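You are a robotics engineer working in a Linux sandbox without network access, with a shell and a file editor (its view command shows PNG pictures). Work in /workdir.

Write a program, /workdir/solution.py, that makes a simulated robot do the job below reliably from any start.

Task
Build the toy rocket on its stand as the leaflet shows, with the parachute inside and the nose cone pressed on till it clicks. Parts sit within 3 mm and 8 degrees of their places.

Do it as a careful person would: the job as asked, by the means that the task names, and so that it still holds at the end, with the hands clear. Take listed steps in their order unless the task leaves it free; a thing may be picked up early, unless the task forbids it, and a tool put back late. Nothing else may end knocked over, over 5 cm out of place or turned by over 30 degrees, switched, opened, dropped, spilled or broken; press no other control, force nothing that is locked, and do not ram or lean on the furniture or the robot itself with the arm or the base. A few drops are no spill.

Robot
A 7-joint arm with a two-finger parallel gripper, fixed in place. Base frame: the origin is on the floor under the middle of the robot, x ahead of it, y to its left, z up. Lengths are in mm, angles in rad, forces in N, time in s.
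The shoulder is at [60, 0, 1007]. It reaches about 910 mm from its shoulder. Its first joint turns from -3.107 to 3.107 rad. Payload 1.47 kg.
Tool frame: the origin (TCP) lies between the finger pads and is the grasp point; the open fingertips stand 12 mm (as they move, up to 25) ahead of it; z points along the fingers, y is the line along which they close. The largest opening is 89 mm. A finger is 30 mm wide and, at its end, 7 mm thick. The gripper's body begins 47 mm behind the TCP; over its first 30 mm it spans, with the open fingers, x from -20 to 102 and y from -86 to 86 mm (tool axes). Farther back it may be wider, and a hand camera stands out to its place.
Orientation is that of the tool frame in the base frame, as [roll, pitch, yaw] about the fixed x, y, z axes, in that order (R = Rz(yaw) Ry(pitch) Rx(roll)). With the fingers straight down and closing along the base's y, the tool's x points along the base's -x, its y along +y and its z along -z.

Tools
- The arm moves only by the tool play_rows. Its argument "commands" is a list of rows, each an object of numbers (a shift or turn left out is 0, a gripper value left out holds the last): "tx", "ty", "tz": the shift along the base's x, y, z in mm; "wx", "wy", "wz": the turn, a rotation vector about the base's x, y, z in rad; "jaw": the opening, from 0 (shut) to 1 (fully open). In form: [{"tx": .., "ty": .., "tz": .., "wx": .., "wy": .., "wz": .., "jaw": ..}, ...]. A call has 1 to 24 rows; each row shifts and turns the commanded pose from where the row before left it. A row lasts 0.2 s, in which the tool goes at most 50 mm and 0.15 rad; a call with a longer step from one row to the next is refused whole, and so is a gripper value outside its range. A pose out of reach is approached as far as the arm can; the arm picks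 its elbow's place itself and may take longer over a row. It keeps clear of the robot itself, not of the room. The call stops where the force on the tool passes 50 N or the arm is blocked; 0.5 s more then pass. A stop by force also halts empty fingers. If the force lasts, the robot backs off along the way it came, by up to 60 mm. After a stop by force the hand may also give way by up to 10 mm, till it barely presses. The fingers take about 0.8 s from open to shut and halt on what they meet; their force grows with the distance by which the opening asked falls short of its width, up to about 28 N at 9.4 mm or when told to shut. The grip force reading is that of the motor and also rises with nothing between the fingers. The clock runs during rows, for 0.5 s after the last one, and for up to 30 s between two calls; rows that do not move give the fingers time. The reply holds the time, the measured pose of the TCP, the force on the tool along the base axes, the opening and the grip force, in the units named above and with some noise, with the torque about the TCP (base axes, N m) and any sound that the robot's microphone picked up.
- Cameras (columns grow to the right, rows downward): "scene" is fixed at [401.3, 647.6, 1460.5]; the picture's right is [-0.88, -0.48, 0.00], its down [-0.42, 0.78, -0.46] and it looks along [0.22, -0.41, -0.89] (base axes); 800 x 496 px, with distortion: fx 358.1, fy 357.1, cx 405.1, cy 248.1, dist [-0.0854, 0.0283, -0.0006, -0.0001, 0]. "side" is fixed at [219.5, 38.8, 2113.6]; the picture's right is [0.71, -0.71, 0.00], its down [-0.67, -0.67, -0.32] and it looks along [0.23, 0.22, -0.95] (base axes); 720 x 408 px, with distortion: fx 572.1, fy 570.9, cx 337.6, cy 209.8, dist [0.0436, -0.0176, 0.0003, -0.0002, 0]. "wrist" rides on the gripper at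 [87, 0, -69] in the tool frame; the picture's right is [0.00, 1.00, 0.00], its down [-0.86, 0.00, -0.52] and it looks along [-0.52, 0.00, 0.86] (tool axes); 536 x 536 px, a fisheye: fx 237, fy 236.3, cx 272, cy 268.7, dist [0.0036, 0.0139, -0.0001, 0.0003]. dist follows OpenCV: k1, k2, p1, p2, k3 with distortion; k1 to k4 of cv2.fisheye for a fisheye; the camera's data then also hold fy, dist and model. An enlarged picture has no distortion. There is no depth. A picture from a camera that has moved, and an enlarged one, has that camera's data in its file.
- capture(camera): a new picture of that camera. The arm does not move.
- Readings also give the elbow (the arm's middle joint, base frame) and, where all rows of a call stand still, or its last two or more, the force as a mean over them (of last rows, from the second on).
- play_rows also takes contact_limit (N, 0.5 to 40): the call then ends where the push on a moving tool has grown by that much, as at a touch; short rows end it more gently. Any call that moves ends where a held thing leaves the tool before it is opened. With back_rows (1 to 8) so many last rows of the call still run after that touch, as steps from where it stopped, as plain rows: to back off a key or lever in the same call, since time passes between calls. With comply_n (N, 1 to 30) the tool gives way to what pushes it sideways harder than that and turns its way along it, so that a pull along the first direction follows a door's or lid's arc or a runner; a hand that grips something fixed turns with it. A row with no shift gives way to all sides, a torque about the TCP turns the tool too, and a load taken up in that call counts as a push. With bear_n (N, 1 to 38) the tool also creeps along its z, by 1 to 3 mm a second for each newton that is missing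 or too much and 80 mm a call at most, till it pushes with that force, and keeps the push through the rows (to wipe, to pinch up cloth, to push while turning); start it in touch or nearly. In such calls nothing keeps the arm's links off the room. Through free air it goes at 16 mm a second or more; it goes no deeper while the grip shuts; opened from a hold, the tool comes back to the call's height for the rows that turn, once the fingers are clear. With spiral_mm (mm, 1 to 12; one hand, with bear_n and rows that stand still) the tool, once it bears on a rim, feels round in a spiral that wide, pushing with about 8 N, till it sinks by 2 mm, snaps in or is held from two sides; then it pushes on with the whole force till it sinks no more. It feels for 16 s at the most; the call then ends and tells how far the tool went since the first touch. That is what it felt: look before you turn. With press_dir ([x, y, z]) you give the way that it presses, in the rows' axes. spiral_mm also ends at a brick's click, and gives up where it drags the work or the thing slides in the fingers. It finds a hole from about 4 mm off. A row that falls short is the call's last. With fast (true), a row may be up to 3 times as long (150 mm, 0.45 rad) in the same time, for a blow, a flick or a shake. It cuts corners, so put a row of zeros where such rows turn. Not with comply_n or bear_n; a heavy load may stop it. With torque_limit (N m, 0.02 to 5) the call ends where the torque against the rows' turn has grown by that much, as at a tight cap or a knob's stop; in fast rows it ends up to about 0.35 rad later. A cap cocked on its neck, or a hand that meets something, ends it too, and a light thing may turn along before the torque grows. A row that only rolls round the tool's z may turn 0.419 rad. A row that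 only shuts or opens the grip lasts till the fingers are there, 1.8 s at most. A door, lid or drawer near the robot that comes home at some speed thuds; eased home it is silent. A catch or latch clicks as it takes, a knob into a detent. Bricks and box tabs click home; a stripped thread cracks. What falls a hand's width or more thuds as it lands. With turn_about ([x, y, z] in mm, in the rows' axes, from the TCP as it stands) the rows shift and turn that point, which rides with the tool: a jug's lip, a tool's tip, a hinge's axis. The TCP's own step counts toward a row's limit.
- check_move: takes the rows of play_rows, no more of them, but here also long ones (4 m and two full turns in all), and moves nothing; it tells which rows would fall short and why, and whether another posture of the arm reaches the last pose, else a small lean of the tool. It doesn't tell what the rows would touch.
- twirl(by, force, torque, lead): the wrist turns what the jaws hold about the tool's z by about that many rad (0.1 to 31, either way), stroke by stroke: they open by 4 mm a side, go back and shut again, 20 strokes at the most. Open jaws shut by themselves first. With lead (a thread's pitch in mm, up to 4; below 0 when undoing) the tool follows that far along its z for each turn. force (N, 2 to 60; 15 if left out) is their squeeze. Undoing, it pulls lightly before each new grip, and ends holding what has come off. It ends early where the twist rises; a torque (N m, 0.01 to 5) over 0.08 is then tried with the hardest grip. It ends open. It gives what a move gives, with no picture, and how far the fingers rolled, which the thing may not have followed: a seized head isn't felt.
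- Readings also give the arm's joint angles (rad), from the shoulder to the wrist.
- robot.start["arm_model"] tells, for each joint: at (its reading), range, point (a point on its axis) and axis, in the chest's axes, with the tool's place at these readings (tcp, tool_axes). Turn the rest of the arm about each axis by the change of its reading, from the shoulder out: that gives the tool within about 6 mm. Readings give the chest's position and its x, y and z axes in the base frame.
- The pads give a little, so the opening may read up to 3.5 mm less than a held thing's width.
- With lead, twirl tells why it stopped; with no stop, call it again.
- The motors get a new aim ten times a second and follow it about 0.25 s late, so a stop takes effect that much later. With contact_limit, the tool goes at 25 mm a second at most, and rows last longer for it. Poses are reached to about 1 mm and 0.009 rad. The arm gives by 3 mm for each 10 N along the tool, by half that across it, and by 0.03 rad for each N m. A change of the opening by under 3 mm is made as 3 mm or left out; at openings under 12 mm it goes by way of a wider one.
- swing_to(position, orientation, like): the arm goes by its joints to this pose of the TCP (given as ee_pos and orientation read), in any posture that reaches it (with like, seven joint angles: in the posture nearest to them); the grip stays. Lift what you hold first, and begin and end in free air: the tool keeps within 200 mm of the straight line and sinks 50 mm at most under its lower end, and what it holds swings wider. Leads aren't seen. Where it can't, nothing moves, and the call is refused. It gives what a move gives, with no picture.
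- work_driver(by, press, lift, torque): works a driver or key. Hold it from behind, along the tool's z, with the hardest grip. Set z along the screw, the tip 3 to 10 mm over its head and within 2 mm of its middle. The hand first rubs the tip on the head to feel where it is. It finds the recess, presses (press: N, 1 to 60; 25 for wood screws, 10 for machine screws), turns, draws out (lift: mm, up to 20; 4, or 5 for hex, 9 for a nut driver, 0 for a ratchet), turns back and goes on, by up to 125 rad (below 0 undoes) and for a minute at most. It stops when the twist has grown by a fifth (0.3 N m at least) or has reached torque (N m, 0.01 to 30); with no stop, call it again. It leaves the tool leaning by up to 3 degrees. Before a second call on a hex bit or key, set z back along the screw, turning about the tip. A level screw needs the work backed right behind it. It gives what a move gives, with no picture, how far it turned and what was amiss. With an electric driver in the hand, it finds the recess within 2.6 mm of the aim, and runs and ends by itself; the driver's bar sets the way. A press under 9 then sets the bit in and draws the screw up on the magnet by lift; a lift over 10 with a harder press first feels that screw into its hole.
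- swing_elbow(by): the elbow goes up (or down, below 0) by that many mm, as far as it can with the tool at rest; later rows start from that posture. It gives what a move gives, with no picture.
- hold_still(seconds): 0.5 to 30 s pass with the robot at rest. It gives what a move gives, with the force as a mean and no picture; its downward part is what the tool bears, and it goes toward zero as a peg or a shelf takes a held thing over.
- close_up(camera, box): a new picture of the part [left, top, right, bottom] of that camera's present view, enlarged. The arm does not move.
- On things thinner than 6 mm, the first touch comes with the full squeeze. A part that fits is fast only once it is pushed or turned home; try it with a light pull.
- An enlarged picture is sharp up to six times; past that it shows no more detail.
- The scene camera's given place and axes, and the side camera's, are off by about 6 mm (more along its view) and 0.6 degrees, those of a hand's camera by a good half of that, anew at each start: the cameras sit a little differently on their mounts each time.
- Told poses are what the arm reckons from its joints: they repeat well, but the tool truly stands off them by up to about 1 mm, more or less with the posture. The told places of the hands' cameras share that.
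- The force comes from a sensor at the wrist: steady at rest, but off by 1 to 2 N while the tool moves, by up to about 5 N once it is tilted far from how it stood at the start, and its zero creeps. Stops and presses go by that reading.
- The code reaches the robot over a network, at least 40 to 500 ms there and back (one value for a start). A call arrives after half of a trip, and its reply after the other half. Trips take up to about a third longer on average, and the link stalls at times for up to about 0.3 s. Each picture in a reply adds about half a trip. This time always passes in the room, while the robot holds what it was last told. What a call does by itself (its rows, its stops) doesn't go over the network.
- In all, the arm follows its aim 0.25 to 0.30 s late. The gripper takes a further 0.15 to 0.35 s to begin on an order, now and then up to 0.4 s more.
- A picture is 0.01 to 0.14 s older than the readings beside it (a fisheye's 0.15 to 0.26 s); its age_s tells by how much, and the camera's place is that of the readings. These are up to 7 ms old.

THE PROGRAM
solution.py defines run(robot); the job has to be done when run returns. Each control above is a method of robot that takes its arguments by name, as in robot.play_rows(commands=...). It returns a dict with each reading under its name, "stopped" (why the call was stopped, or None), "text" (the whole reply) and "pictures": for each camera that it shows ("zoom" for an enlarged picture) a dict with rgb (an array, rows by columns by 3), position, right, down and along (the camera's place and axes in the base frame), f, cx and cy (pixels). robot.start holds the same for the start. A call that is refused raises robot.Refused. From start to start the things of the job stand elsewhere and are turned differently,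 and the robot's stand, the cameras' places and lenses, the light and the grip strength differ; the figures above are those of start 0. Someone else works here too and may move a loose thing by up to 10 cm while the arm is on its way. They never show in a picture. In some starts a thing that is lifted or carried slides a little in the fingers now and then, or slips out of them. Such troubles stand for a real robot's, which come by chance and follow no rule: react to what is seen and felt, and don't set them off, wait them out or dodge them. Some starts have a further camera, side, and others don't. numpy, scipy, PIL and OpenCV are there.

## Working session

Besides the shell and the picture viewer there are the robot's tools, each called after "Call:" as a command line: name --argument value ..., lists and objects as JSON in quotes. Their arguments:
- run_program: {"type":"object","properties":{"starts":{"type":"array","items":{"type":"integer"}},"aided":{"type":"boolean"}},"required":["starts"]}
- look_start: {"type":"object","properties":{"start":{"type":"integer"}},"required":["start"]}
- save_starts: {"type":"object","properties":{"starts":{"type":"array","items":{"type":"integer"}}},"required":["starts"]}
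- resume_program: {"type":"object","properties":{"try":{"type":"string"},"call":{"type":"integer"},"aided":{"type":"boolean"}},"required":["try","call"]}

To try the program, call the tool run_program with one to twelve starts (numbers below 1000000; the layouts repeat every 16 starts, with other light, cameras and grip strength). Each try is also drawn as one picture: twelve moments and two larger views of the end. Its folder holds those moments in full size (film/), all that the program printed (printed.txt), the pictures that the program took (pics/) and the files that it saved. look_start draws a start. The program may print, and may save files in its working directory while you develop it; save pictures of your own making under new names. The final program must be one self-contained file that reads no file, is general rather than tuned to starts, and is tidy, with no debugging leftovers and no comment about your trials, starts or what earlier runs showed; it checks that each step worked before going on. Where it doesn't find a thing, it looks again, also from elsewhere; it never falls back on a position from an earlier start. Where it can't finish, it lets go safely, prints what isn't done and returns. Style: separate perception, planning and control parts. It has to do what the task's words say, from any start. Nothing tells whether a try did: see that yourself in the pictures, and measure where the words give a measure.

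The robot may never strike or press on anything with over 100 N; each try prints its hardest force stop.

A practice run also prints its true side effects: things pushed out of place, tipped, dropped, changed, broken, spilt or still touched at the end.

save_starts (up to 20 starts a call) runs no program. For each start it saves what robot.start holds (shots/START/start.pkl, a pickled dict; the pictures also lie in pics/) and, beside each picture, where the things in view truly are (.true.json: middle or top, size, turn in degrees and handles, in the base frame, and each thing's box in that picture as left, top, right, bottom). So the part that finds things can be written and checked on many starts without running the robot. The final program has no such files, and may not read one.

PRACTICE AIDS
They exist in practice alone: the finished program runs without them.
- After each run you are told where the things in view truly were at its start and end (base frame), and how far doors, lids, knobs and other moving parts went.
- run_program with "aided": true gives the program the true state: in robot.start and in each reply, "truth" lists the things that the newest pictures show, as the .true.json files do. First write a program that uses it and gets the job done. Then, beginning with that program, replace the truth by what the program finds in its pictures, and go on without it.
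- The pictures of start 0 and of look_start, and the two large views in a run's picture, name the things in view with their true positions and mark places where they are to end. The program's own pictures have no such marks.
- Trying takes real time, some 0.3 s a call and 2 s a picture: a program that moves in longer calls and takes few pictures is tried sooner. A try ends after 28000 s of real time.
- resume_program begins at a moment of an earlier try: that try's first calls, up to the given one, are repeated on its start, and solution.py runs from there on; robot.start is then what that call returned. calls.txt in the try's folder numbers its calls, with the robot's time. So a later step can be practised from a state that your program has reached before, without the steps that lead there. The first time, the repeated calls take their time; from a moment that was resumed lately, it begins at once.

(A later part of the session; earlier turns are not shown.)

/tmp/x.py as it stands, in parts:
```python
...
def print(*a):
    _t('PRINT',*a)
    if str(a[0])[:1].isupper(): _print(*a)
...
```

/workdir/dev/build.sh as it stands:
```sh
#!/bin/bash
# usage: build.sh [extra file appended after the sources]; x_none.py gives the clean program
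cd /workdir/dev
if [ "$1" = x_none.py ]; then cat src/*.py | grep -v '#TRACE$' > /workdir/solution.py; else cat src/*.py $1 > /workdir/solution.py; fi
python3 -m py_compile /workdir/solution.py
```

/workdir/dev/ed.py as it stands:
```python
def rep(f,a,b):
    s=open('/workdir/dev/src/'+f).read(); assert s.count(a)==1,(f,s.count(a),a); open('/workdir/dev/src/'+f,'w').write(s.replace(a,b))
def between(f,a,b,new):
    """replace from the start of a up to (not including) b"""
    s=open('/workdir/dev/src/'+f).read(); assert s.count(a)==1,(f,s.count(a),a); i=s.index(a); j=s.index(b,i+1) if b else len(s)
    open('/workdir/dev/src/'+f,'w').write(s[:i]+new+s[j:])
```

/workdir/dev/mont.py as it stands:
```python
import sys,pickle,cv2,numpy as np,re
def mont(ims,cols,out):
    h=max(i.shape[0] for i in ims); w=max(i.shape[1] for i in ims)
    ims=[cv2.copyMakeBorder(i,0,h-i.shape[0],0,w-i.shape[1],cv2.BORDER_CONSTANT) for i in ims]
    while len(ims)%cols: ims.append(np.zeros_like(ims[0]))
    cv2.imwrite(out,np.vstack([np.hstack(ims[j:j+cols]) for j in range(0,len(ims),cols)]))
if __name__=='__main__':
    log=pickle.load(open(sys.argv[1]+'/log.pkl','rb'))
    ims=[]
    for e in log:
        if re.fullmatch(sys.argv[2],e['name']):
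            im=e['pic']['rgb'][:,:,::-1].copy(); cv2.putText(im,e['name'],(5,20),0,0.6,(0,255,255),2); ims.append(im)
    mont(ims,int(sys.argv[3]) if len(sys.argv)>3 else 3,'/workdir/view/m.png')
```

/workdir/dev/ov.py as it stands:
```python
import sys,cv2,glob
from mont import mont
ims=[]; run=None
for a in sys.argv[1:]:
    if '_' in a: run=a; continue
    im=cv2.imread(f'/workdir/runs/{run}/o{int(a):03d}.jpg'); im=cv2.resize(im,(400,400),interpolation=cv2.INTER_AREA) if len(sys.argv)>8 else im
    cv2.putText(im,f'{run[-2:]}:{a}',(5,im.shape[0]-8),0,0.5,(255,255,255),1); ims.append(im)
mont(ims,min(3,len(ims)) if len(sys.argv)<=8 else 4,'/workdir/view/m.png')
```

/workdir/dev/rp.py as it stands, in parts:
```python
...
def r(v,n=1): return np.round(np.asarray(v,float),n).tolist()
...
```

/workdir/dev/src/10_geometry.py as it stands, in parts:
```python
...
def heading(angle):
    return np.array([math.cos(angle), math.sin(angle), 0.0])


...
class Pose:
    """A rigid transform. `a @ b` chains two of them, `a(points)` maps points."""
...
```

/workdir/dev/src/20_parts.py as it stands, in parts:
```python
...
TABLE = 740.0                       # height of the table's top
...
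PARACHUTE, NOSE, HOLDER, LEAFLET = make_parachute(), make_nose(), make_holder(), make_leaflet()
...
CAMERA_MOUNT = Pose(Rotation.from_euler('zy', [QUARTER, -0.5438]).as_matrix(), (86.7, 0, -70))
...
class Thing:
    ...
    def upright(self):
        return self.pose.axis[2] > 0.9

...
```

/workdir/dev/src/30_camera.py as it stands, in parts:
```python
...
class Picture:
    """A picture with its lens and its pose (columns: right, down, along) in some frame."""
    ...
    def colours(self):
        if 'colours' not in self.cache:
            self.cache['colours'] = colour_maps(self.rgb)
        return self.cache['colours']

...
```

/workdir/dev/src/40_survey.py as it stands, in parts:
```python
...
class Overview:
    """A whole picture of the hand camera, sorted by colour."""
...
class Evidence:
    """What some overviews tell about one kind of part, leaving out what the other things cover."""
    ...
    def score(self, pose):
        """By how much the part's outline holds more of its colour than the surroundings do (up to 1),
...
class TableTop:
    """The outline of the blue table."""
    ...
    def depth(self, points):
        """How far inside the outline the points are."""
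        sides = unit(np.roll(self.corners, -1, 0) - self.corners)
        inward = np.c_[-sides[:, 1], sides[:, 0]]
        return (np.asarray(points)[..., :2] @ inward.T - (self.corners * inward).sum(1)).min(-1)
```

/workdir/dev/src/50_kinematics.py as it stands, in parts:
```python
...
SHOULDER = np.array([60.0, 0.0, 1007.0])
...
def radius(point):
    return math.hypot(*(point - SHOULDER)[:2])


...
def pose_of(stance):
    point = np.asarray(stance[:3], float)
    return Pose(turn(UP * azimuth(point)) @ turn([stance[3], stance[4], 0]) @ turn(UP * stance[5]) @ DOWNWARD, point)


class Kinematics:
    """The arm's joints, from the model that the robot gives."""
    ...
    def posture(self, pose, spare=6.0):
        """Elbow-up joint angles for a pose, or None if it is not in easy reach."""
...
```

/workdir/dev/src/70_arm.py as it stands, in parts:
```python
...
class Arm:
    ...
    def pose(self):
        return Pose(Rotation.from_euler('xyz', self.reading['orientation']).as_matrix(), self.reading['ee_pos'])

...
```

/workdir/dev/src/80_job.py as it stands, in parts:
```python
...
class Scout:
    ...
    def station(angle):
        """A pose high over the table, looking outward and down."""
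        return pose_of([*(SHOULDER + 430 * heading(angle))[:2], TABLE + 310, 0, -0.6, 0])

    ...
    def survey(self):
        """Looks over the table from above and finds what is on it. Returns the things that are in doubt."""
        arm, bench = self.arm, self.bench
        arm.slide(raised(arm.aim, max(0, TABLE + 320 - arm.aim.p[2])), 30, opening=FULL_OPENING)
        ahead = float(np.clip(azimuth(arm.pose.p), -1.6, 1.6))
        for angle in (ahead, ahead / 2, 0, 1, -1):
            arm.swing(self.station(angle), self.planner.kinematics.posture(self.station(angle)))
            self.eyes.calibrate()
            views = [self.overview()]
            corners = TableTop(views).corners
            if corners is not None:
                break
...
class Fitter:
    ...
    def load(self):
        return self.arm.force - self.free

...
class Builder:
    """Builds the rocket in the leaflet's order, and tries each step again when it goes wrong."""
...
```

```bash
cd /workdir/dev && python3 ov.py 034_start92 1 2 3 4 5 6 2>&1 | tail -2; head -75 ../runs/034_start92/trace.txt | grep -v ">> travel" | cut -c1-175
```

```text
>> survey
#1 t2 play_rows 4 [0.0, 0.0, 72.8]  [1.0] -> [461.3, -31.0, 1060.6] F [-0.1, -0.1, -0.2] w 88.9 q [1.4, 1.0, -2.1, 2.0, 0.8, 1.8, 2.3] | 
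#2 t6 swing_to 0 [0.0, 0.0, 0.0]   -> [488.4, -33.3, 1050.2] F [-0.3, -1.4, -0.2] w 88.9 q [-0.1, -0.6, -0.0, 2.6, 0.0, 0.5, -0.0] | 
  view o001
#6 t11 swing_to 0 [0.0, 0.0, 0.0]   -> [390.0, 275.7, 1050.3] F [0.0, -1.8, 0.0] w 88.9 q [0.7, -0.6, -0.0, 2.6, -0.0, 0.6, 0.0] | 
  view o002
#8 t13 swing_to 0 [0.0, 0.0, 0.0]   -> [477.7, 103.5, 1050.3] F [-0.1, -1.5, 0.0] w 88.9 q [0.2, -0.6, -0.0, 2.6, 0.0, 0.5, -0.0] | 
  view o003
#10 t16 swing_to 0 [0.0, 0.0, 0.0]   -> [480.8, -88.1, 1050.1] F [0.0, -1.0, -0.2] w 88.9 q [-0.2, -0.6, -0.0, 2.6, -0.0, 0.5, -0.0] | 
  view o004
#12 t18 swing_to 0 [0.0, 0.0, 0.0]   -> [400.5, -262.1, 1049.9] F [0.0, 0.0, -0.6] w 88.9 q [-0.7, -0.6, -0.0, 2.6, 0.0, 0.5, -0.0] | 
  view o005
  search fin holder 0.89U[465.0, -285.0] 0.56U[470.0, -318.0] 0.53U[460.0, -252.0]
  search stand 0.92U[535.0, -91.0] 0.38U[568.0, -95.0] 0.30U[535.0, -62.0]
  search nose cone 0.89L[415.0, -5.0] 0.70U[408.0, 1.0] 0.40L[384.0, 17.0]
  search parachute 0.29U[344.0, 240.0] 0.22U[500.0, -209.0] 0.20L[402.0, -235.0]
  search tail section 0.33L[410.0, 184.0] 0.26U[408.0, 196.0] 0.21U[419.0, 163.0]
  search body tube 0.26L[561.0, -85.0] 0.20L[509.0, -92.0] 0.12U[414.0, -225.0]
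>> inspect parachute
#14 t24 swing_to 0 [0.0, 0.0, 0.0]   -> [320.8, 220.6, 889.8] F [0.1, -1.1, 0.3] w 88.9 q [0.7, -0.5, 0.0, 2.9, 0.0, 0.5, -0.0] | 
  view o006 nose  0.81/1.0 parac 0.21/1.0 tail  0.15/1.0
  fit o007 parachute share 0.62 at [339.3, 234.6, 740.0] yaw 0.0 axis [0.0, -0.0, 1.0] moved [-4.7, -5.4, -0.0]
>> locate tail section
  view o008 nose  0.81/1.0 parac 0.20/1.0 tail  0.15/1.0
  search tail section 0.62U[345.0, 240.0] 0.50L[435.0, 144.0] 0.41U[440.0, 145.0]
>> study tail section
#18 t28 play_rows 7 [-46.0, 56.8, 0.0]   -> [274.7, 277.7, 889.8] F [-0.2, -1.0, 0.2] w 88.9 q [0.8, -0.5, 0.1, 2.8, 0.1, 0.5, -0.0] | 
#20 t30 swing_to 0 [0.0, 0.0, 0.0]   -> [370.5, 164.8, 889.7] F [-0.2, -1.0, -0.1] w 88.9 q [0.5, -0.5, 0.0, 2.8, 0.0, 0.5, -0.0] | 
  fit o009 tail section share 0.92 at [344.9, 239.9, 740.4] yaw 75.1 axis [0.002, 0.001, 1.0] moved [0.1, -0.1, 0.4]
  fallen o010 tail section share 0.72 centre [345.2, 240.4, 777.5] up [-0.01, 0.0, 1.0] 6s
>> locate parachute
  view o012 stand 0.90/0.6 nose  0.81/0.9 parac -0.09/0.0 tail  0.54/0.2 body  0.19/1.0
  search parachute 0.24U[495.0, -212.0] 0.22L[425.0, -207.0] 0.17L[415.0, 180.0]
#23 t40 play_rows 10 [20.3, 110.6, 160.0]   -> [390.0, 275.6, 1050.3] F [-0.2, -1.9, 0.2] w 88.9 q [0.6, -0.6, 0.1, 2.6, 0.1, 0.5, -0.0] | 
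  view o013 nose  -0.50/0.0 parac -0.03/0.0 tail  0.17/0.1
  search parachute 0.25U[495.0, -208.0] 0.22L[425.0, -207.0] 0.20L[415.0, 175.0]
#25 t42 swing_to 0 [0.0, 0.0, 0.0]   -> [477.0, 103.2, 1049.5] F [0.0, -1.6, 0.0] w 88.9 q [0.2, -0.6, -0.0, 2.6, 0.0, 0.5, -0.0] | 
  view o014 stand 0.84/0.3 nose  0.86/1.0 parac -0.13/0.0 tail  -0.09/0.0 body  0.22/1.0
  search parachute 0.34U[321.0, 17.0] 0.34L[311.0, 2.0] 0.19L[415.0, 184.0]
>> study parachute
#27 t45 swing_to 0 [0.0, 0.0, 0.0]   -> [330.9, 102.8, 939.5] F [0.0, -1.0, 0.2] w 88.9 q [0.4, -0.9, 0.0, 2.9, -0.0, 0.8, 0.0] | 
#29 t47 swing_to 0 [0.0, 0.0, 0.0]   -> [342.1, -66.8, 939.4] F [0.1, -0.5, 0.0] w 88.9 q [-0.2, -0.9, -0.0, 2.9, -0.0, 0.8, 0.0] | 
  fit o015 parachute share 0.90 at [320.1, 16.4, 739.9] yaw -0.0 axis [0.0, 0.001, 1.0] moved [-0.9, -0.6, -0.1]
  fallen o016 parachute share 0.89 centre [320.5, 17.1, 771.1] up [0.0, 0.01, 1.0] 3s
>> inspect tail section
#31 t53 swing_to 0 [0.0, 0.0, 0.0]   -> [322.3, 221.6, 889.5] F [0.1, -1.2, 0.3] w 88.9 q [0.7, -0.5, 0.0, 2.9, 0.0, 0.5, -0.0] | 
  view o018 nose  0.81/1.0 parac -0.50/0.0 tail  0.88/1.0
  fit o019 tail section share 0.98 at [345.1, 240.4, 740.3] yaw -14.8 axis [0.001, 0.0, 1.0] moved [0.1, -0.1, 0.3]
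>> inspect body tube
#34 t57 swing_to 0 [0.0, 0.0, 0.0]   -> [467.3, -69.2, 890.0] F [0.1, -0.5, 0.1] w 88.9 q [-0.2, -0.2, -0.0, 2.6, -0.0, 0.4, 0.0] | 
  view o020 fin h 0.88/0.7 stand 0.89/0.6 nose  0.88/1.0 parac 0.58/0.3 body  0.17/1.0
  fit o021 body tube share 0.12 at [581.5, -121.0, 761.0] yaw 111.4 axis [-0.334, 0.943, -0.002] moved [9.8, 10.3, 0.2]
>> locate body tube
  view o022 fin h 0.88/0.7 stand 0.88/0.6 nose  0.88/1.0 parac 0.58/0.3 body  0.17/1.0
  search body tube 0.62U[416.0, 175.0] 0.54L[405.0, 211.0] 0.46U[405.0, 208.0]
>> study body tube
#38 t61 swing_to 0 [0.0, 0.0, 0.0]   -> [359.0, 79.1, 890.3] F [0.3, -1.1, 0.2] w 88.9 q [0.2, -0.7, 0.0, 3.0, 0.0, 0.6, 0.0] | 
#40 t64 play_rows 8 [-54.0, 109.9, 0.0]   -> [305.0, 188.7, 889.7] F [0.0, -1.0, 0.4] w 88.9 q [0.6, -0.7, 0.1, 3.0, 0.1, 0.6, -0.1] | 
  fit o023 body tube share 0.92 at [415.0, 181.7, 740.6] yaw 0.0 axis [0.001, -0.001, 1.0] moved [-0.8, 6.7, 0.6]
  fallen o024 body tube share 0.87 centre [415.1, 181.3, 788.3] up [-0.0, -0.0, 1.0] 2s
```

View /workdir/view/m.png

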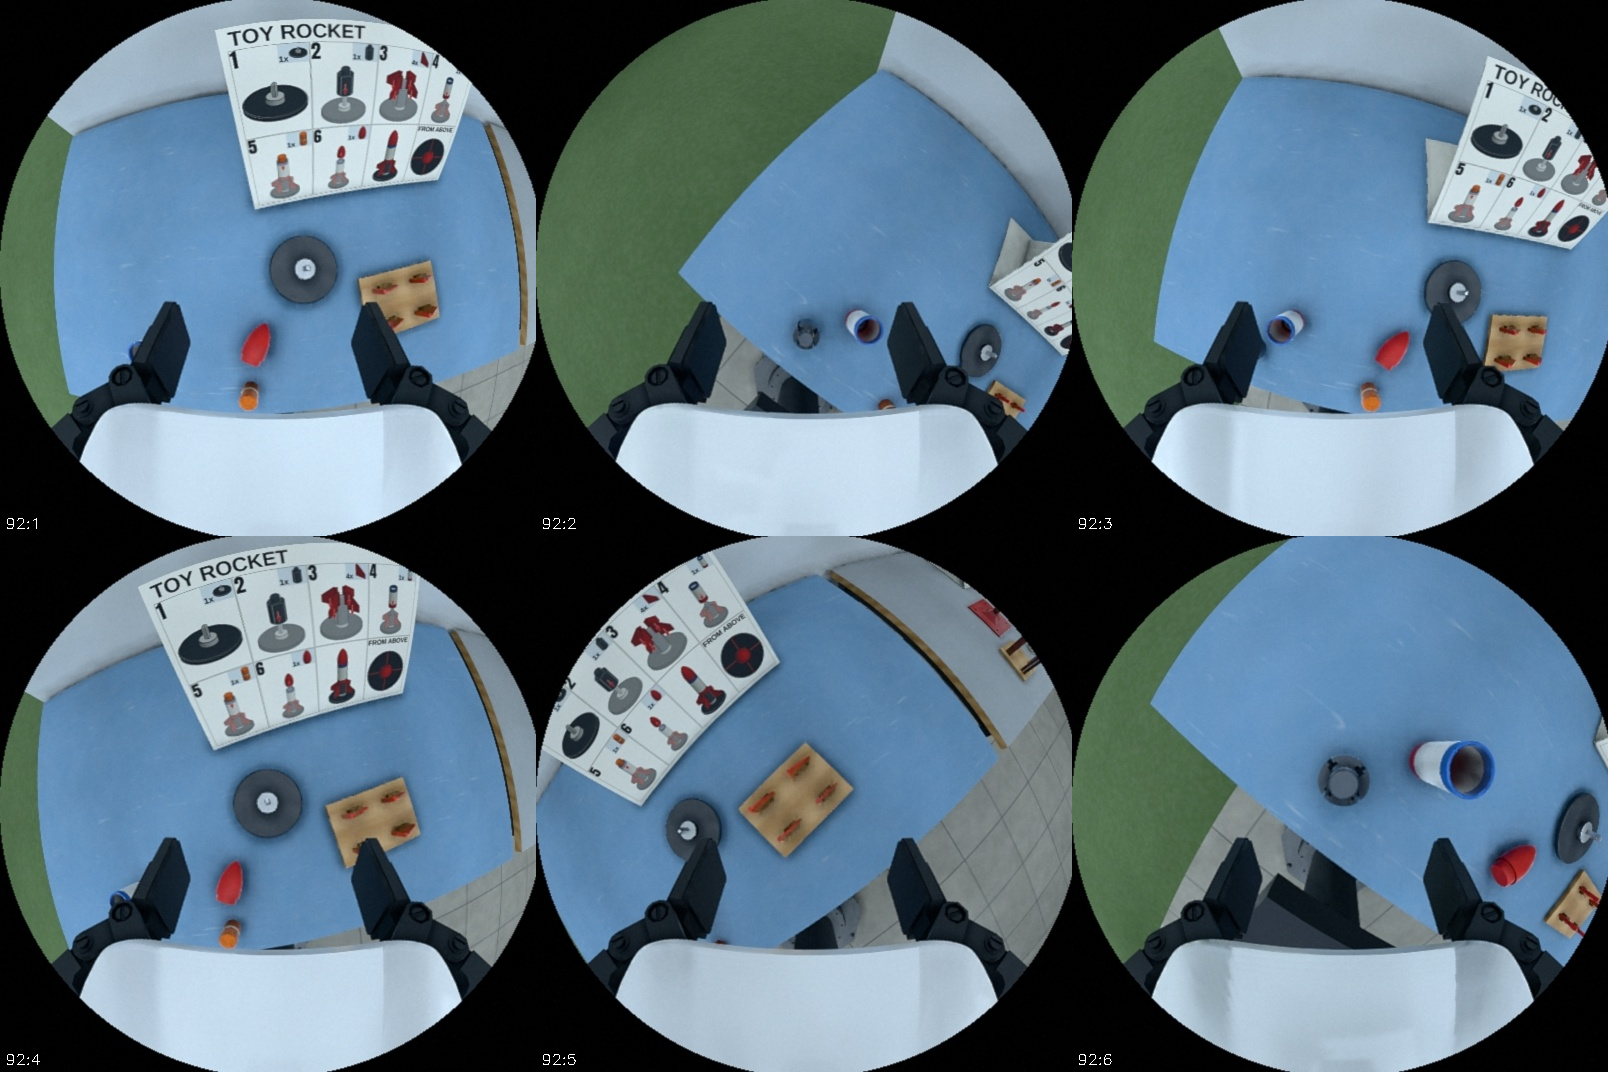

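```bash
cd /workdir/dev && cat > t92.py <<'PY'
exec(open('/workdir/dev/rp.py').read())
import pickle
run='/workdir/runs/034_start92'; views=[]
for n in (1,2,3,4,5):
    d=pickle.load(open(f'{run}/o{n:03d}.pkl','rb')); v=Overview(Picture(d['data'],Pose(*d['cam'])),[]); v.open=d['open']; views.append(v)
tb=TableTop(views); p=Pose.upright(320.5,17,TABLE,0)
print(tb.depth(p.p), r(tb.corners,0))
print(Evidence(PARACHUTE,views,[]).score(p),[r(Evidence(PARACHUTE,[v],[]).score(p),2) for v in views])
v=views[3]; im=v.picture.rgb[:,:,::-1].copy(); im[~v.open]//=2
o=(v.colours['orange']*255).astype(np.uint8)
cv2.imwrite('/workdir/view/m.png',np.hstack([im,cv2.cvtColor(o,cv2.COLOR_GRAY2BGR)]))
for v in views: print(r(v.picture.pose.p,0),r(v.picture.pose.R[:,2],2),r(v.picture.focal),r(v.picture.centre))
PY
python3 t92.py; grep -n "def hand_solids" -A26 src/20_parts.py
```

```text
58.85243423896793 [[950.0, 490.0], [610.0, 500.0], [310.0, 500.0], [270.0, 490.0], [260.0, 270.0], [260.0, 160.0], [270.0, -710.0], [950.0, -710.0]]
(0.31476739048957825, np.float64(0.5736516845349371)) [[0.24, 0.24], [-0.5, 0.0], [0.21, 0.21], [0.19, 0.12], [-0.5, 0.0]]
[516.0, -36.0, 1160.0] [0.06, -0.0, -1.0] [237.0, 236.3] [272.0, 268.7]
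[412.0, 293.0, 1160.0] [0.04, 0.04, -1.0] [237.0, 236.3] [272.0, 268.7]
[505.0, 109.0, 1159.0] [0.06, 0.02, -1.0] [237.0, 236.3] [272.0, 268.7]
[508.0, -94.0, 1159.0] [0.06, -0.01, -1.0] [237.0, 236.3] [272.0, 268.7]
[422.0, -279.0, 1159.0] [0.05, -0.04, -1.0] [237.0, 236.3] [272.0, 268.7]
208:def hand_solids(width):
209-    """The fingers, and the rest of the hand with the wrist (tool frame)."""
210-    tip, half = fingertip(width), width / 2
211-    fingers, rest = [], []
212-    for side in (-1, 1):
213-        def span(a, b):
214-            return sorted((side * a, side * b))
215-        fingers.append(Solid((-16.3, 16.3), span(half, half + 7), (tip - 38, tip)))
216-        fingers.append(Solid((-9, 9), span(half + 7, half + 14), (tip - 38, tip - 10)))
217-        rest.append(Solid((-17, 17), span(half + 2, half + 22), (tip - 54, tip - 38)))
218-        rest.append(Solid((-17, 17), span(min(half + 2, 20), half + 38), (-80, tip - 54)))
219-    rest += [Solid((-20, 22), (-52, 52), (-80, -47)), Solid((-38, 38), (-52, 52), (-150, -80)),
220-             Solid((-14, 14), (-14, 14), (-16, 14), pose=CAMERA_MOUNT), Solid((38, 80), (-6, 6), (-125, -80)),
221-             Solid((-62, -38), (-20, 20), (-135, -78)), Solid.cylinder(46, -290, -150)]
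222-    return fingers, rest
223-
224-
225-class Thing:
226-    """A part at a pose. `slack` is by how much that pose may be off."""
227-
228-    def __init__(self, part, pose=None, slack=8.0):
229-        self.part, self.pose, self.slack = part, pose, slack
230-        self.home = False                   # whether it is known to sit fully in its place on the rocket
231-        self.base = self.place = None       # what it sits on, and its seated pose in that thing's frame
232-        self.trail = None                   # where it was last known to be, while its pose is unknown
233-        self.misses = []                    # the grips on it that have failed
234-
```

View /workdir/view/m.png

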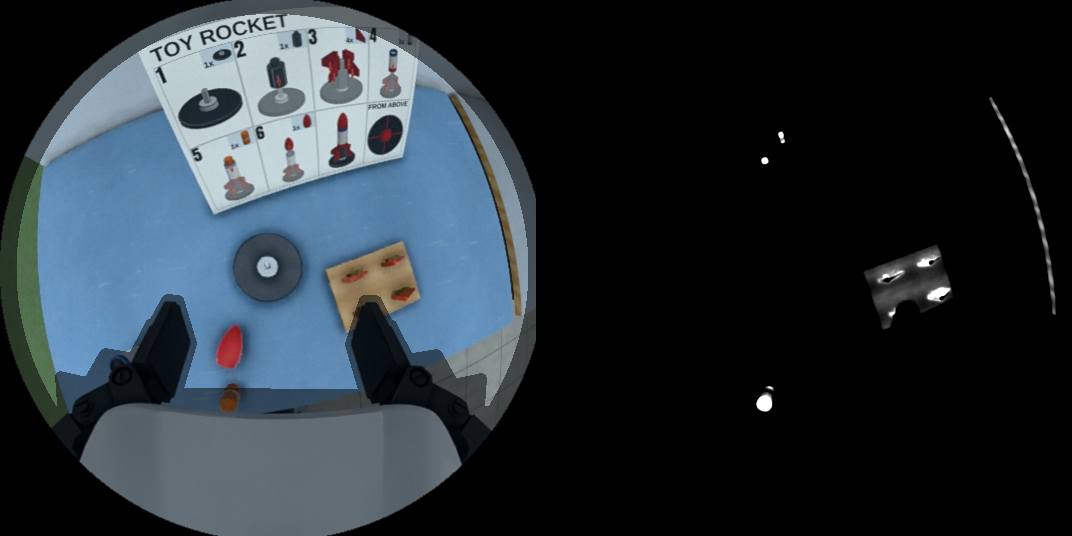

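```bash
cd /workdir/dev && cat > t93.py <<'PY'
exec(open('/workdir/dev/rp.py').read())
import pickle
for lay in (0,12):
  K=Kinematics(pickle.load(open(f'/workdir/shots/{lay}/start.pkl','rb')))
  for R,H,T in ((430,310,-.6),(400,330,-.5),(390,330,-.55),(380,320,-.55),(370,330,-.6)):
    p=pose_of([*(SHOULDER+R*heading(0.5))[:2],TABLE+H,0,T,0]); q=K.posture(p); c=p@CAMERA_MOUNT
    tilt=math.asin(c.R[:,2]@heading(0.5)); near=radius(c.p)-math.tan(0.505-tilt)*(c.p[2]-TABLE-64)
    print(R,H,T,None if q is None else r(q,2),'cam',round(radius(c.p)),round(c.p[2]-TABLE),'tilt %.2f near %.0f leaflet top %.2f'%(tilt,near,math.atan2(790-radius(c.p),c.p[2]-1006)-tilt))
print([j['range'] for j in pickle.load(open('/workdir/shots/0/start.pkl','rb'))['arm_model']['joints']] if 'joints' in pickle.load(open('/workdir/shots/0/start.pkl','rb'))['arm_model'] else '')
PY
python3 t93.py; grep -n "station" src/*.py | cut -c1-140
```

```text
430 310 -0.6 [0.5, -0.58, 0.0, 2.57, 0.0, 0.55, 0.0] cam 462 417 tilt 0.06 near 292 leaflet top 1.08
400 330 -0.5 [0.5, -0.65, 0.0, 2.51, 0.0, 0.79, 0.0] cam 443 433 tilt -0.04 near 217 leaflet top 1.17
390 330 -0.55 [0.5, -0.72, 0.0, 2.58, 0.0, 0.74, 0.0] cam 427 435 tilt 0.01 near 225 leaflet top 1.13
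380 320 -0.55 [0.5, -0.76, 0.0, 2.62, 0.0, 0.73, 0.0] cam 417 425 tilt 0.01 near 221 leaflet top 1.16
370 330 -0.6 [0.5, -0.84, 0.0, 2.66, 0.0, 0.72, 0.0] cam 402 437 tilt 0.06 near 223 leaflet top 1.10
430 310 -0.6 [0.5, -0.58, -0.0, 2.57, 0.0, 0.55, -0.0] cam 462 417 tilt 0.06 near 292 leaflet top 1.08
400 330 -0.5 [0.5, -0.65, -0.0, 2.51, 0.0, 0.79, -0.0] cam 443 433 tilt -0.04 near 217 leaflet top 1.17
390 330 -0.55 [0.5, -0.72, -0.0, 2.57, 0.0, 0.74, -0.0] cam 427 435 tilt 0.01 near 225 leaflet top 1.13
380 320 -0.55 [0.5, -0.76, -0.0, 2.62, 0.0, 0.73, -0.0] cam 417 425 tilt 0.01 near 221 leaflet top 1.16
370 330 -0.6 [0.5, -0.84, -0.0, 2.66, 0.0, 0.72, -0.0] cam 402 437 tilt 0.06 near 223 leaflet top 1.10

src/80_job.py:131:        self.stations = []
src/80_job.py:134:    def station(angle):
src/80_job.py:156:            arm.swing(self.station(angle), self.planner.kinematics.posture(self.station(angle)))
src/80_job.py:164:        middle, self.stations, doubtful = azimuth(np.r_[corners.mean(0), 0]), [], []
src/80_job.py:166:            station = self.station(middle + aside)
src/80_job.py:167:            if abs(aside) < 0.5 or TableTop(views).depth(station.p) > 0:
src/80_job.py:168:                self.mover.travel(station)
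src/80_job.py:170:                self.stations.append(station)
src/80_job.py:268:        stations = sorted(self.stations, key=lambda pose: np.linalg.norm(pose.p - self.arm.pose.p))
src/80_job.py:269:        for station in [None] + stations:
src/80_job.py:270:            if station:
src/80_job.py:271:                self.mover.travel(station, FULL_OPENING)
src/80_job.py:273:            least = 0.15 if station is stations[-1] else 0.3
src/80_job.py:744:        self.persist(3, self.mover.travel, self.scout.station(azimuth(self.arm.pose.p)), FULL_OPENING)
```

```bash
cd /workdir/dev && python3 - <<'PY'
exec(open('ed.py').read())
rep('80_job.py',"430 * heading(angle))[:2], TABLE + 310, 0, -0.6, 0]","380 * heading(angle))[:2], TABLE + 340, 0, -0.58, 0]")
rep('80_job.py',"TABLE + 320 - arm.aim.p[2]","TABLE + 340 - arm.aim.p[2]")
PY
cat > x_survey.py <<'PY'


def run(robot):
    B = Builder(robot)
    global find_leaflet
    fl = find_leaflet
    def find_leaflet(*a):
        res = fl(*a); print('leaflet %.2f' % res[1], res[0](LEAFLET.centre).round(), round(math.degrees(res[0].yaw))); return res
    B.scout.survey()
PY
cat x_dbg.py x_survey.py > /tmp/x.py; bash build.sh /tmp/x.py; grep -h "leaflet" ../runs/03[34]_start*/trace.txt | head -3
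```

```text
(no output)
```

Call:
run_program --starts '[76,92,78,88,95,100,96,93]' --aided true

```text
start 76: the program ran to its end; ended at 15 s after 16 calls; force stops 0; side effects: none; picture: runs/035_start76/film.png
truly, at the start (base frame, mm): rocket stand middle [536.0, -94.0, 768.0], turned 4.0 degrees; tail section middle [346.0, 241.0, 776.0], turned -15.0 degrees; rocket fin middle [427.0, -248.0, 778.0], turned -82.0 degrees; rocket fin middle [490.0, -240.0, 778.0], turned -82.0 degrees; rocket fin middle [438.0, -332.0, 778.0], turned -82.0 degrees; rocket fin middle [502.0, -323.0, 778.0], turned -82.0 degrees; body tube middle [415.0, 182.0, 787.0], turned -30.0 degrees; rolled parachute middle [321.0, 17.0, 771.0], turned -21.0 degrees; nose cone middle [414.0, -5.0, 759.0], turned -85.0 degrees; fin holder middle [464.0, -284.0, 752.0], turned -82.0 degrees; leaflet middle [780.0, -208.0, 873.0], turned -81.0 degrees
truly, at the end (base frame, mm): rocket stand middle [536.0, -94.0, 768.0], turned 4.0 degrees; tail section middle [346.0, 241.0, 776.0], turned -15.0 degrees; rocket fin middle [427.0, -248.0, 778.0], turned -82.0 degrees; rocket fin middle [490.0, -240.0, 778.0], turned -82.0 degrees; rocket fin middle [438.0, -332.0, 778.0], turned -82.0 degrees; rocket fin middle [502.0, -323.0, 778.0], turned -82.0 degrees; body tube middle [415.0, 182.0, 787.0], turned -30.0 degrees; rolled parachute middle [321.0, 17.0, 771.0], turned -21.0 degrees; nose cone middle [414.0, -5.0, 759.0], turned -85.0 degrees

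start 92: the program ran to its end; ended at 20 s after 14 calls; force stops 0; side effects: none; picture: runs/035_start92/film.png
truly, at the start (base frame, mm): rocket stand middle [536.0, -94.0, 768.0], turned 4.0 degrees; tail section middle [346.0, 241.0, 776.0], turned -15.0 degrees; rocket fin middle [427.0, -248.0, 778.0], turned -82.0 degrees; rocket fin middle [490.0, -240.0, 778.0], turned -82.0 degrees; rocket fin middle [438.0, -332.0, 778.0], turned -82.0 degrees; rocket fin middle [502.0, -323.0, 778.0], turned -82.0 degrees; body tube middle [415.0, 182.0, 787.0], turned -30.0 degrees; rolled parachute middle [321.0, 17.0, 771.0], turned -21.0 degrees; nose cone middle [414.0, -5.0, 759.0], turned -85.0 degrees; fin holder middle [464.0, -284.0, 752.0], turned -82.0 degrees; leaflet middle [780.0, -208.0, 873.0], turned -81.0 degrees
truly, at the end (base frame, mm): rocket stand middle [536.0, -94.0, 768.0], turned 4.0 degrees; tail section middle [346.0, 241.0, 776.0], turned -15.0 degrees; rocket fin middle [427.0, -248.0, 778.0], turned -82.0 degrees; rocket fin middle [490.0, -240.0, 778.0], turned -82.0 degrees; rocket fin middle [438.0, -332.0, 778.0], turned -82.0 degrees; rocket fin middle [502.0, -323.0, 778.0], turned -82.0 degrees; body tube middle [415.0, 182.0, 787.0], turned -30.0 degrees; rolled parachute middle [321.0, 17.0, 771.0], turned -21.0 degrees; nose cone middle [414.0, -5.0, 759.0], turned -85.0 degrees; fin holder middle [464.0, -284.0, 752.0], turned -82.0 degrees

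start 78: the program ran to its end; ended at 10 s after 11 calls; force stops 0; side effects: none; picture: runs/035_start78/film.png
truly, at the start (base frame, mm): rocket stand middle [438.0, 527.0, 768.0], turned -30.0 degrees; tail section middle [556.0, 288.0, 776.0], turned 172.0 degrees; rocket fin middle [636.0, 214.0, 778.0], turned -53.0 degrees; rocket fin middle [687.0, 252.0, 778.0], turned -53.0 degrees; rocket fin middle [686.0, 147.0, 778.0], turned -53.0 degrees; rocket fin middle [737.0, 185.0, 778.0], turned -53.0 degrees; body tube middle [184.0, 424.0, 787.0], turned -148.0 degrees; rolled parachute middle [590.0, 423.0, 771.0], turned 168.0 degrees; nose cone middle [369.0, 383.0, 759.0], turned -155.0 degrees; fin holder middle [686.0, 201.0, 752.0], turned -53.0 degrees
truly, at the end (base frame, mm): rocket stand middle [438.0, 527.0, 768.0], turned -30.0 degrees; tail section middle [556.0, 288.0, 776.0], turned 172.0 degrees; rocket fin middle [636.0, 214.0, 778.0], turned -53.0 degrees; rocket fin middle [687.0, 252.0, 778.0], turned -53.0 degrees; rocket fin middle [686.0, 147.0, 778.0], turned -53.0 degrees; rocket fin middle [737.0, 185.0, 778.0], turned -53.0 degrees; body tube middle [184.0, 424.0, 787.0], turned -148.0 degrees; rolled parachute middle [590.0, 423.0, 771.0], turned 168.0 degrees; nose cone middle [369.0, 383.0, 759.0], turned -155.0 degrees

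start 88: the program ran to its end; ended at 16 s after 13 calls; force stops 0; side effects: none; picture: runs/035_start88/film.png
truly, at the start (base frame, mm): rocket stand middle [653.0, 223.0, 768.0], turned -50.0 degrees; tail section middle [552.0, 112.0, 776.0], turned 66.0 degrees; rocket fin middle [641.0, -9.0, 778.0], turned -65.0 degrees; rocket fin middle [699.0, 18.0, 778.0], turned -65.0 degrees; rocket fin middle [676.0, -85.0, 778.0], turned -65.0 degrees; rocket fin middle [734.0, -58.0, 778.0], turned -65.0 degrees; body tube middle [553.0, 378.0, 787.0], turned 175.0 degrees; rolled parachute middle [315.0, 397.0, 771.0], turned -139.0 degrees; nose cone middle [383.0, 253.0, 759.0], turned -44.0 degrees; fin holder middle [687.0, -33.0, 752.0], turned -65.0 degrees
truly, at the end (base frame, mm): rocket stand middle [653.0, 223.0, 768.0], turned -50.0 degrees; tail section middle [552.0, 112.0, 776.0], turned 66.0 degrees; rocket fin middle [641.0, -9.0, 778.0], turned -65.0 degrees; rocket fin middle [699.0, 18.0, 778.0], turned -65.0 degrees; rocket fin middle [676.0, -85.0, 778.0], turned -65.0 degrees; rocket fin middle [734.0, -58.0, 778.0], turned -65.0 degrees; body tube middle [553.0, 378.0, 787.0], turned 175.0 degrees; rolled parachute middle [315.0, 397.0, 771.0], turned -139.0 degrees; nose cone middle [383.0, 253.0, 759.0], turned -44.0 degrees

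start 95: the program ran to its end; ended at 13 s after 13 calls; force stops 0; side effects: none; picture: runs/035_start95/film.png
truly, at the start (base frame, mm): rocket stand middle [501.0, 162.0, 768.0], turned -123.0 degrees; tail section middle [334.0, 277.0, 776.0], turned 177.0 degrees; rocket fin middle [707.0, 15.0, 778.0], turned -45.0 degrees; rocket fin middle [752.0, 60.0, 778.0], turned -45.0 degrees; rocket fin middle [766.0, -44.0, 778.0], turned -45.0 degrees; rocket fin middle [811.0, 1.0, 778.0], turned -45.0 degrees; body tube middle [297.0, 478.0, 787.0], turned 110.0 degrees; rolled parachute middle [455.0, 356.0, 771.0], turned -117.0 degrees; nose cone middle [557.0, 347.0, 760.0], turned -22.0 degrees
truly, at the end (base frame, mm): rocket stand middle [501.0, 162.0, 768.0], turned -123.0 degrees; tail section middle [334.0, 277.0, 776.0], turned 177.0 degrees; rocket fin middle [707.0, 15.0, 778.0], turned -45.0 degrees; rocket fin middle [752.0, 60.0, 778.0], turned -45.0 degrees; rocket fin middle [766.0, -44.0, 778.0], turned -45.0 degrees; rocket fin middle [811.0, 1.0, 778.0], turned -45.0 degrees; body tube middle [297.0, 478.0, 787.0], turned 110.0 degrees; rolled parachute middle [455.0, 356.0, 771.0], turned -117.0 degrees; nose cone middle [557.0, 347.0, 760.0], turned -22.0 degrees

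start 100: the program crashed; ended at 2 s after 2 calls; force stops 0; side effects: none; picture: runs/035_start100/film.png
truly, at the start (base frame, mm): rocket stand middle [393.0, -195.0, 768.0], turned -71.0 degrees; tail section middle [361.0, -52.0, 776.0], turned -68.0 degrees; rocket fin middle [443.0, -475.0, 778.0], turned -56.0 degrees; rocket fin middle [496.0, -439.0, 778.0], turned -56.0 degrees; rocket fin middle [489.0, -544.0, 778.0], turned -56.0 degrees; rocket fin middle [543.0, -509.0, 778.0], turned -56.0 degrees; body tube middle [568.0, -165.0, 787.0], turned 9.0 degrees; rolled parachute middle [525.0, 22.0, 771.0], turned -4.0 degrees; nose cone middle [610.0, -40.0, 760.0], turned 84.0 degrees; fin holder middle [492.0, -491.0, 752.0], turned -56.0 degrees; leaflet middle [814.0, -119.0, 873.0], turned -90.0 degrees
truly, at the end (base frame, mm): rocket stand middle [393.0, -195.0, 768.0], turned -71.0 degrees; tail section middle [361.0, -52.0, 776.0], turned -68.0 degrees; rocket fin middle [443.0, -475.0, 778.0], turned -56.0 degrees; rocket fin middle [496.0, -439.0, 778.0], turned -56.0 degrees; rocket fin middle [489.0, -544.0, 778.0], turned -56.0 degrees; rocket fin middle [543.0, -509.0, 778.0], turned -56.0 degrees; body tube middle [568.0, -165.0, 787.0], turned 9.0 degrees; rolled parachute middle [525.0, 22.0, 771.0], turned -4.0 degrees; nose cone middle [610.0, -40.0, 760.0], turned 84.0 degrees
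Traceback (most recent call last):
  File "solution.py", line 2617, in run
    B.scout.survey()
    ~~~~~~~~~~~~~~^^
  File "solution.py", line 2587, in g
    return f(self,*a,**k)
  File "solution.py", line 1906, in survey
    arm.swing(self.station(angle), self.planner.kinematics.posture(self.station(angle)))
    ~~~~~~~~~^^^^^^^^^^^^^^^^^^^^^^^^^^^^^^^^^^^^^^^^^^^^^^^^^^^^^^^^^^^^^^^^^^^^^^^^^^^
  File "solution.py", line 2577, in _sw2
    r=_sw(self,pose,joints)
  File "solution.py", line 1703, in swing
    stopped = self.call('swing_to', position=pose.p.tolist(), like=joints.tolist(),
  File "solution.py", line 2544, in _call2
    try: st=_call(self,control,**k)
            ~~~~~^^^^^^^^^^^^^^^^^^
  File "solution.py", line 1651, in call
    raise Trouble(f'{control} was refused: {refusal}') from None
<run_path>.Trouble: swing_to was refused: it found no way there; nothing moved

start 96: the program ran to its end; ended at 14 s after 11 calls; force stops 0; side effects: none; picture: runs/035_start96/film.png
truly, at the start (base frame, mm): rocket stand middle [438.0, 677.0, 768.0], turned 8.0 degrees; tail section middle [432.0, 241.0, 776.0], turned -119.0 degrees; rocket fin middle [606.0, 178.0, 778.0], turned -47.0 degrees; rocket fin middle [653.0, 221.0, 778.0], turned -47.0 degrees; rocket fin middle [663.0, 116.0, 778.0], turned -47.0 degrees; rocket fin middle [710.0, 159.0, 778.0], turned -47.0 degrees; body tube middle [422.0, 502.0, 787.0], turned 139.0 degrees; rolled parachute middle [336.0, 565.0, 771.0], turned 167.0 degrees; nose cone middle [309.0, 334.0, 759.0], turned -97.0 degrees; fin holder middle [657.0, 170.0, 752.0], turned -47.0 degrees; leaflet middle [706.0, 481.0, 873.0], turned -38.0 degrees
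truly, at the end (base frame, mm): rocket stand middle [438.0, 677.0, 768.0], turned 8.0 degrees; tail section middle [432.0, 241.0, 776.0], turned -119.0 degrees; rocket fin middle [606.0, 178.0, 778.0], turned -47.0 degrees; rocket fin middle [653.0, 221.0, 778.0], turned -47.0 degrees; rocket fin middle [663.0, 116.0, 778.0], turned -47.0 degrees; rocket fin middle [710.0, 159.0, 778.0], turned -47.0 degrees; body tube middle [422.0, 502.0, 787.0], turned 139.0 degrees; rolled parachute middle [336.0, 565.0, 771.0], turned 167.0 degrees; nose cone middle [309.0, 334.0, 759.0], turned -97.0 degrees

start 93: the program ran to its end; ended at 12 s after 13 calls; force stops 0; side effects: none; picture: runs/035_start93/film.png
truly, at the start (base frame, mm): rocket stand middle [488.0, 422.0, 768.0], turned -36.0 degrees; tail section middle [543.0, 124.0, 776.0], turned -52.0 degrees; rocket fin middle [700.0, 63.0, 778.0], turned -7.0 degrees; rocket fin middle [708.0, 126.0, 778.0], turned -7.0 degrees; rocket fin middle [783.0, 52.0, 778.0], turned -7.0 degrees; rocket fin middle [792.0, 115.0, 778.0], turned -7.0 degrees; body tube middle [554.0, 237.0, 787.0], turned -1.0 degrees; rolled parachute middle [359.0, 393.0, 771.0], turned -137.0 degrees; nose cone middle [651.0, 369.0, 760.0], turned -83.0 degrees
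truly, at the end (base frame, mm): rocket stand middle [488.0, 422.0, 768.0], turned -36.0 degrees; tail section middle [543.0, 124.0, 776.0], turned -52.0 degrees; rocket fin middle [700.0, 63.0, 778.0], turned -7.0 degrees; rocket fin middle [708.0, 126.0, 778.0], turned -7.0 degrees; rocket fin middle [783.0, 52.0, 778.0], turned -7.0 degrees; rocket fin middle [792.0, 115.0, 778.0], turned -7.0 degrees; body tube middle [554.0, 237.0, 787.0], turned -1.0 degrees; rolled parachute middle [359.0, 393.0, 771.0], turned -137.0 degrees; nose cone middle [651.0, 369.0, 760.0], turned -83.0 degrees
```

```bash
cd /workdir/runs && for d in 035_*; do echo -n "$d "; grep -m6 "^  search" $d/trace.txt | sed -E 's/  search ([a-z]+)[a-z ]* ([0-9.]+[UL]).*/\1 \2/' | tr '\n' ' '; grep "PRINT leaflet" $d/trace.txt; done; head -4 035_start100/trace.txt; head -4 034_start100/trace.txt; grep -l "refused" */printed.txt | head; grep -c "REFUSED\|refused" 0[23]*/trace.txt | grep -v ":0" | head -20; sed -n 1,108p ../dev/src/50_kinematics.py
```

```text
035_start100 035_start76 fin 0.88U stand 0.93U nose 0.89L parachute 0.64U tail 0.84U body 0.53U PRINT leaflet 0.75 [ 784. -207.  880.] 9
035_start78 fin 0.81U stand 0.91U nose 0.89L parachute 0.55U tail 0.80U body 0.48U PRINT leaflet 0.86 [786. 508. 880.] 40
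035_start88 fin 0.82U stand 0.94U nose 0.88L parachute 0.61U tail 0.80U body 0.66U PRINT leaflet 0.60 [772. 436. 880.] 46
035_start92 fin 0.89U stand 0.92U nose 0.89L parachute 0.59U tail 0.82U body 0.45U PRINT leaflet 0.78 [ 783. -206.  880.] 9
035_start93 fin 0.82U stand 0.92U nose 0.86L parachute 0.61U tail 0.84U body 0.57U PRINT leaflet 0.89 [768. 528. 880.] 53
035_start95 fin 0.81U stand 0.91U nose 0.87L parachute 0.60U tail 0.82U body 0.56U PRINT leaflet 0.84 [861. 328. 880.] 51
035_start96 fin 0.84U stand 0.88U nose 0.87L parachute 0.57U tail 0.84U body 0.55U PRINT leaflet 0.77 [708. 484. 880.] 52
>> survey
#1 t1 play_rows 3 [0.0, 0.0, 49.9]  [1.0] -> [421.0, -191.5, 1080.3] F [-0.1, 0.3, -0.2] w 88.8 q [-0.7, -0.2, 0.2, 2.0, 0.0, 1.4, 2.6] | 
REFUSED swing_to was refused: it found no way there; nothing moved
>> survey
#1 t1 play_rows 2 [0.0, 0.0, 29.9]  [1.0] -> [421.3, -191.9, 1060.7] F [0.1, 0.3, 0.1] w 88.8 q [-0.7, -0.2, 0.2, 2.0, 0.0, 1.4, 2.6] | 
#2 t5 swing_to 0 [0.0, 0.0, 0.0]   -> [439.2, -202.0, 1050.0] F [0.0, -0.5, -0.4] w 88.8 q [-0.5, -0.6, -0.0, 2.6, -0.0, 0.5, 0.0] | 
  view o001
035_start100/printed.txt
022_start4/trace.txt:1
024_start14/trace.txt:1
027_start47/trace.txt:1
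032_start68/trace.txt:1
033_start79/trace.txt:1
035_start100/trace.txt:1
035_start76/trace.txt:1
035_start92/trace.txt:1


# ======================================================================================
# Planning: reach, clearance and routes
# ======================================================================================

SHOULDER = np.array([60.0, 0.0, 1007.0])


def azimuth(point):
    return bearing(point - SHOULDER)


def radius(point):
    return math.hypot(*(point - SHOULDER)[:2])


def stance_of(pose, near_twist=0.0):
    """A tool pose as (x, y, z, lean about the outward line, lean about the sideways line, twist).

    The angles count from the line that runs out from the shoulder, so the twist goes with the
    last joint, and a straight line between two stances never winds the wrist past its end.
    """
    local = turn(-UP * azimuth(pose.p)) @ pose.R
    lean = align(-UP, local[:, 2])
    twist = bearing((lean.T @ local)[:, 0])
    return np.r_[pose.p, turn_vector(lean)[:2], near_twist + wrap(twist - near_twist)]


def pose_of(stance):
    point = np.asarray(stance[:3], float)
    return Pose(turn(UP * azimuth(point)) @ turn([stance[3], stance[4], 0]) @ turn(UP * stance[5]) @ DOWNWARD, point)


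class Kinematics:
    """The arm's joints, from the model that the robot gives."""

    def __init__(self, start):
        model = start['arm_model']
        chest = np.array(start['chest position'], float)
        self.rest, self.limits = np.array(model['at']), np.array(model['range']) + [0.04, -0.04]
        self.points, self.axes = np.array(model['point']) + chest, unit(model['axis'])
        self.tool = Pose(Rotation.from_matrix(np.array(model['tool_axes']).T).as_matrix(), model['tcp'] + chest)

    def forward(self, joints):
        """The tool's pose, and a point and the axis of each joint."""
        turns = turn(self.axes * (joints - self.rest)[:, None])
        R, p, points, axes = np.eye(3), np.zeros(3), [], []
        for rotation, point, axis in zip(turns, self.points, self.axes):
            points.append(R @ point + p)
            axes.append(R @ axis)
            R = R @ rotation
            p = points[-1] - R @ point
        return Pose(R, p) @ self.tool, np.array(points), np.array(axes)

    def solve(self, pose, joints, rounds=25):
        """Joint angles near the given ones for a pose, and by how much (about mm) they miss it."""
        joints, miss = np.array(joints, float), np.inf
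        for _ in range(rounds):
            tool, points, axes = self.forward(joints)
            error = np.r_[pose.p - tool.p, 300 * turn_vector(pose.R @ tool.R.T)]
            miss = np.linalg.norm(error)
            if miss < 0.5:
                break
            jacobian = np.c_[np.cross(axes, tool.p - points), 300 * axes].T
            for _ in range(2):
                step = jacobian.T @ np.linalg.solve(jacobian @ jacobian.T + 150 * np.eye(6), error)
                stuck = ((joints <= self.limits[:, 0]) & (step < 0)) | ((joints >= self.limits[:, 1]) & (step > 0))
                if not stuck.any():
                    break
                jacobian[:, stuck] = 0
            joints = np.clip(joints + step / max(1, np.abs(step).max() / 0.4), *self.limits.T)
        return joints, miss

    def posture(self, pose, spare=6.0):
        """Elbow-up joint angles for a pose, or None if it is not in easy reach."""
        if np.linalg.norm(pose.p - 247 * pose.axis - SHOULDER) > 725:
            return None
        goal, found = stance_of(pose), []
        seed = np.array([azimuth(pose.p), 0.2, 0, 1.9, 0, math.pi - 2.1, np.clip(-goal[5], -3, 3)])
        home = stance_of(self.forward(seed)[0], goal[5])
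        for lag in (0, 0.7):        # the wrist's dead point may be passed by leaning aside last
            joints = seed
            for share in (0.25, 0.5, 0.75, 0.9):
                shares = np.array([share, share, share, max(0, share - lag) / (1 - lag), share, 1])
                joints, _ = self.solve(pose_of(home + shares * (goal - home)), joints, 3)
            joints, miss = self.solve(pose, joints)
            points = self.forward(joints)[1]
            stretch = np.linalg.norm(points[5] - points[1])
            if miss < 1.0 and (np.abs(joints[[1, 2, 4]]) < [1.45, 1.5, 1.9]).all() and 185 < stretch < 648.9 - spare:
                found.append(joints)
            if abs(joints[2]) < 0.5 and abs(joints[4]) < 1.2:
                break
        return min(found, key=self.awkwardness, default=None)

    def sweep(self, start, goal, speed):
        """The tool's poses, one a row, while the joints go evenly from one posture to another."""
        poses = [self.forward(joints)[0] for joints in np.linspace(start, goal, 13)]
        pace = max(max(np.linalg.norm(b.p - a.p) / speed, np.linalg.norm(turn_vector(b.R @ a.R.T)) / 0.125)
                   for a, b in zip(poses, poses[1:]))
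        return [self.forward(start + share * (goal - start))[0] for share in eased(12 * pace + 1e-3)]

    def awkwardness(self, joints):
        """A cost for postures near the end of the arm's reach or of the last joint's range."""
        points = self.forward(joints)[1]
        stretch = np.linalg.norm(points[5] - points[1])
        return float(1.5 * ramp(stretch, 625, 645) + ramp(stretch, 260, 185) + 1.5 * ramp(abs(joints[6]), 2.7, 3.0)
                     + abs(joints[2]) + ramp(abs(joints[4]), 0.9, 1.9))
```

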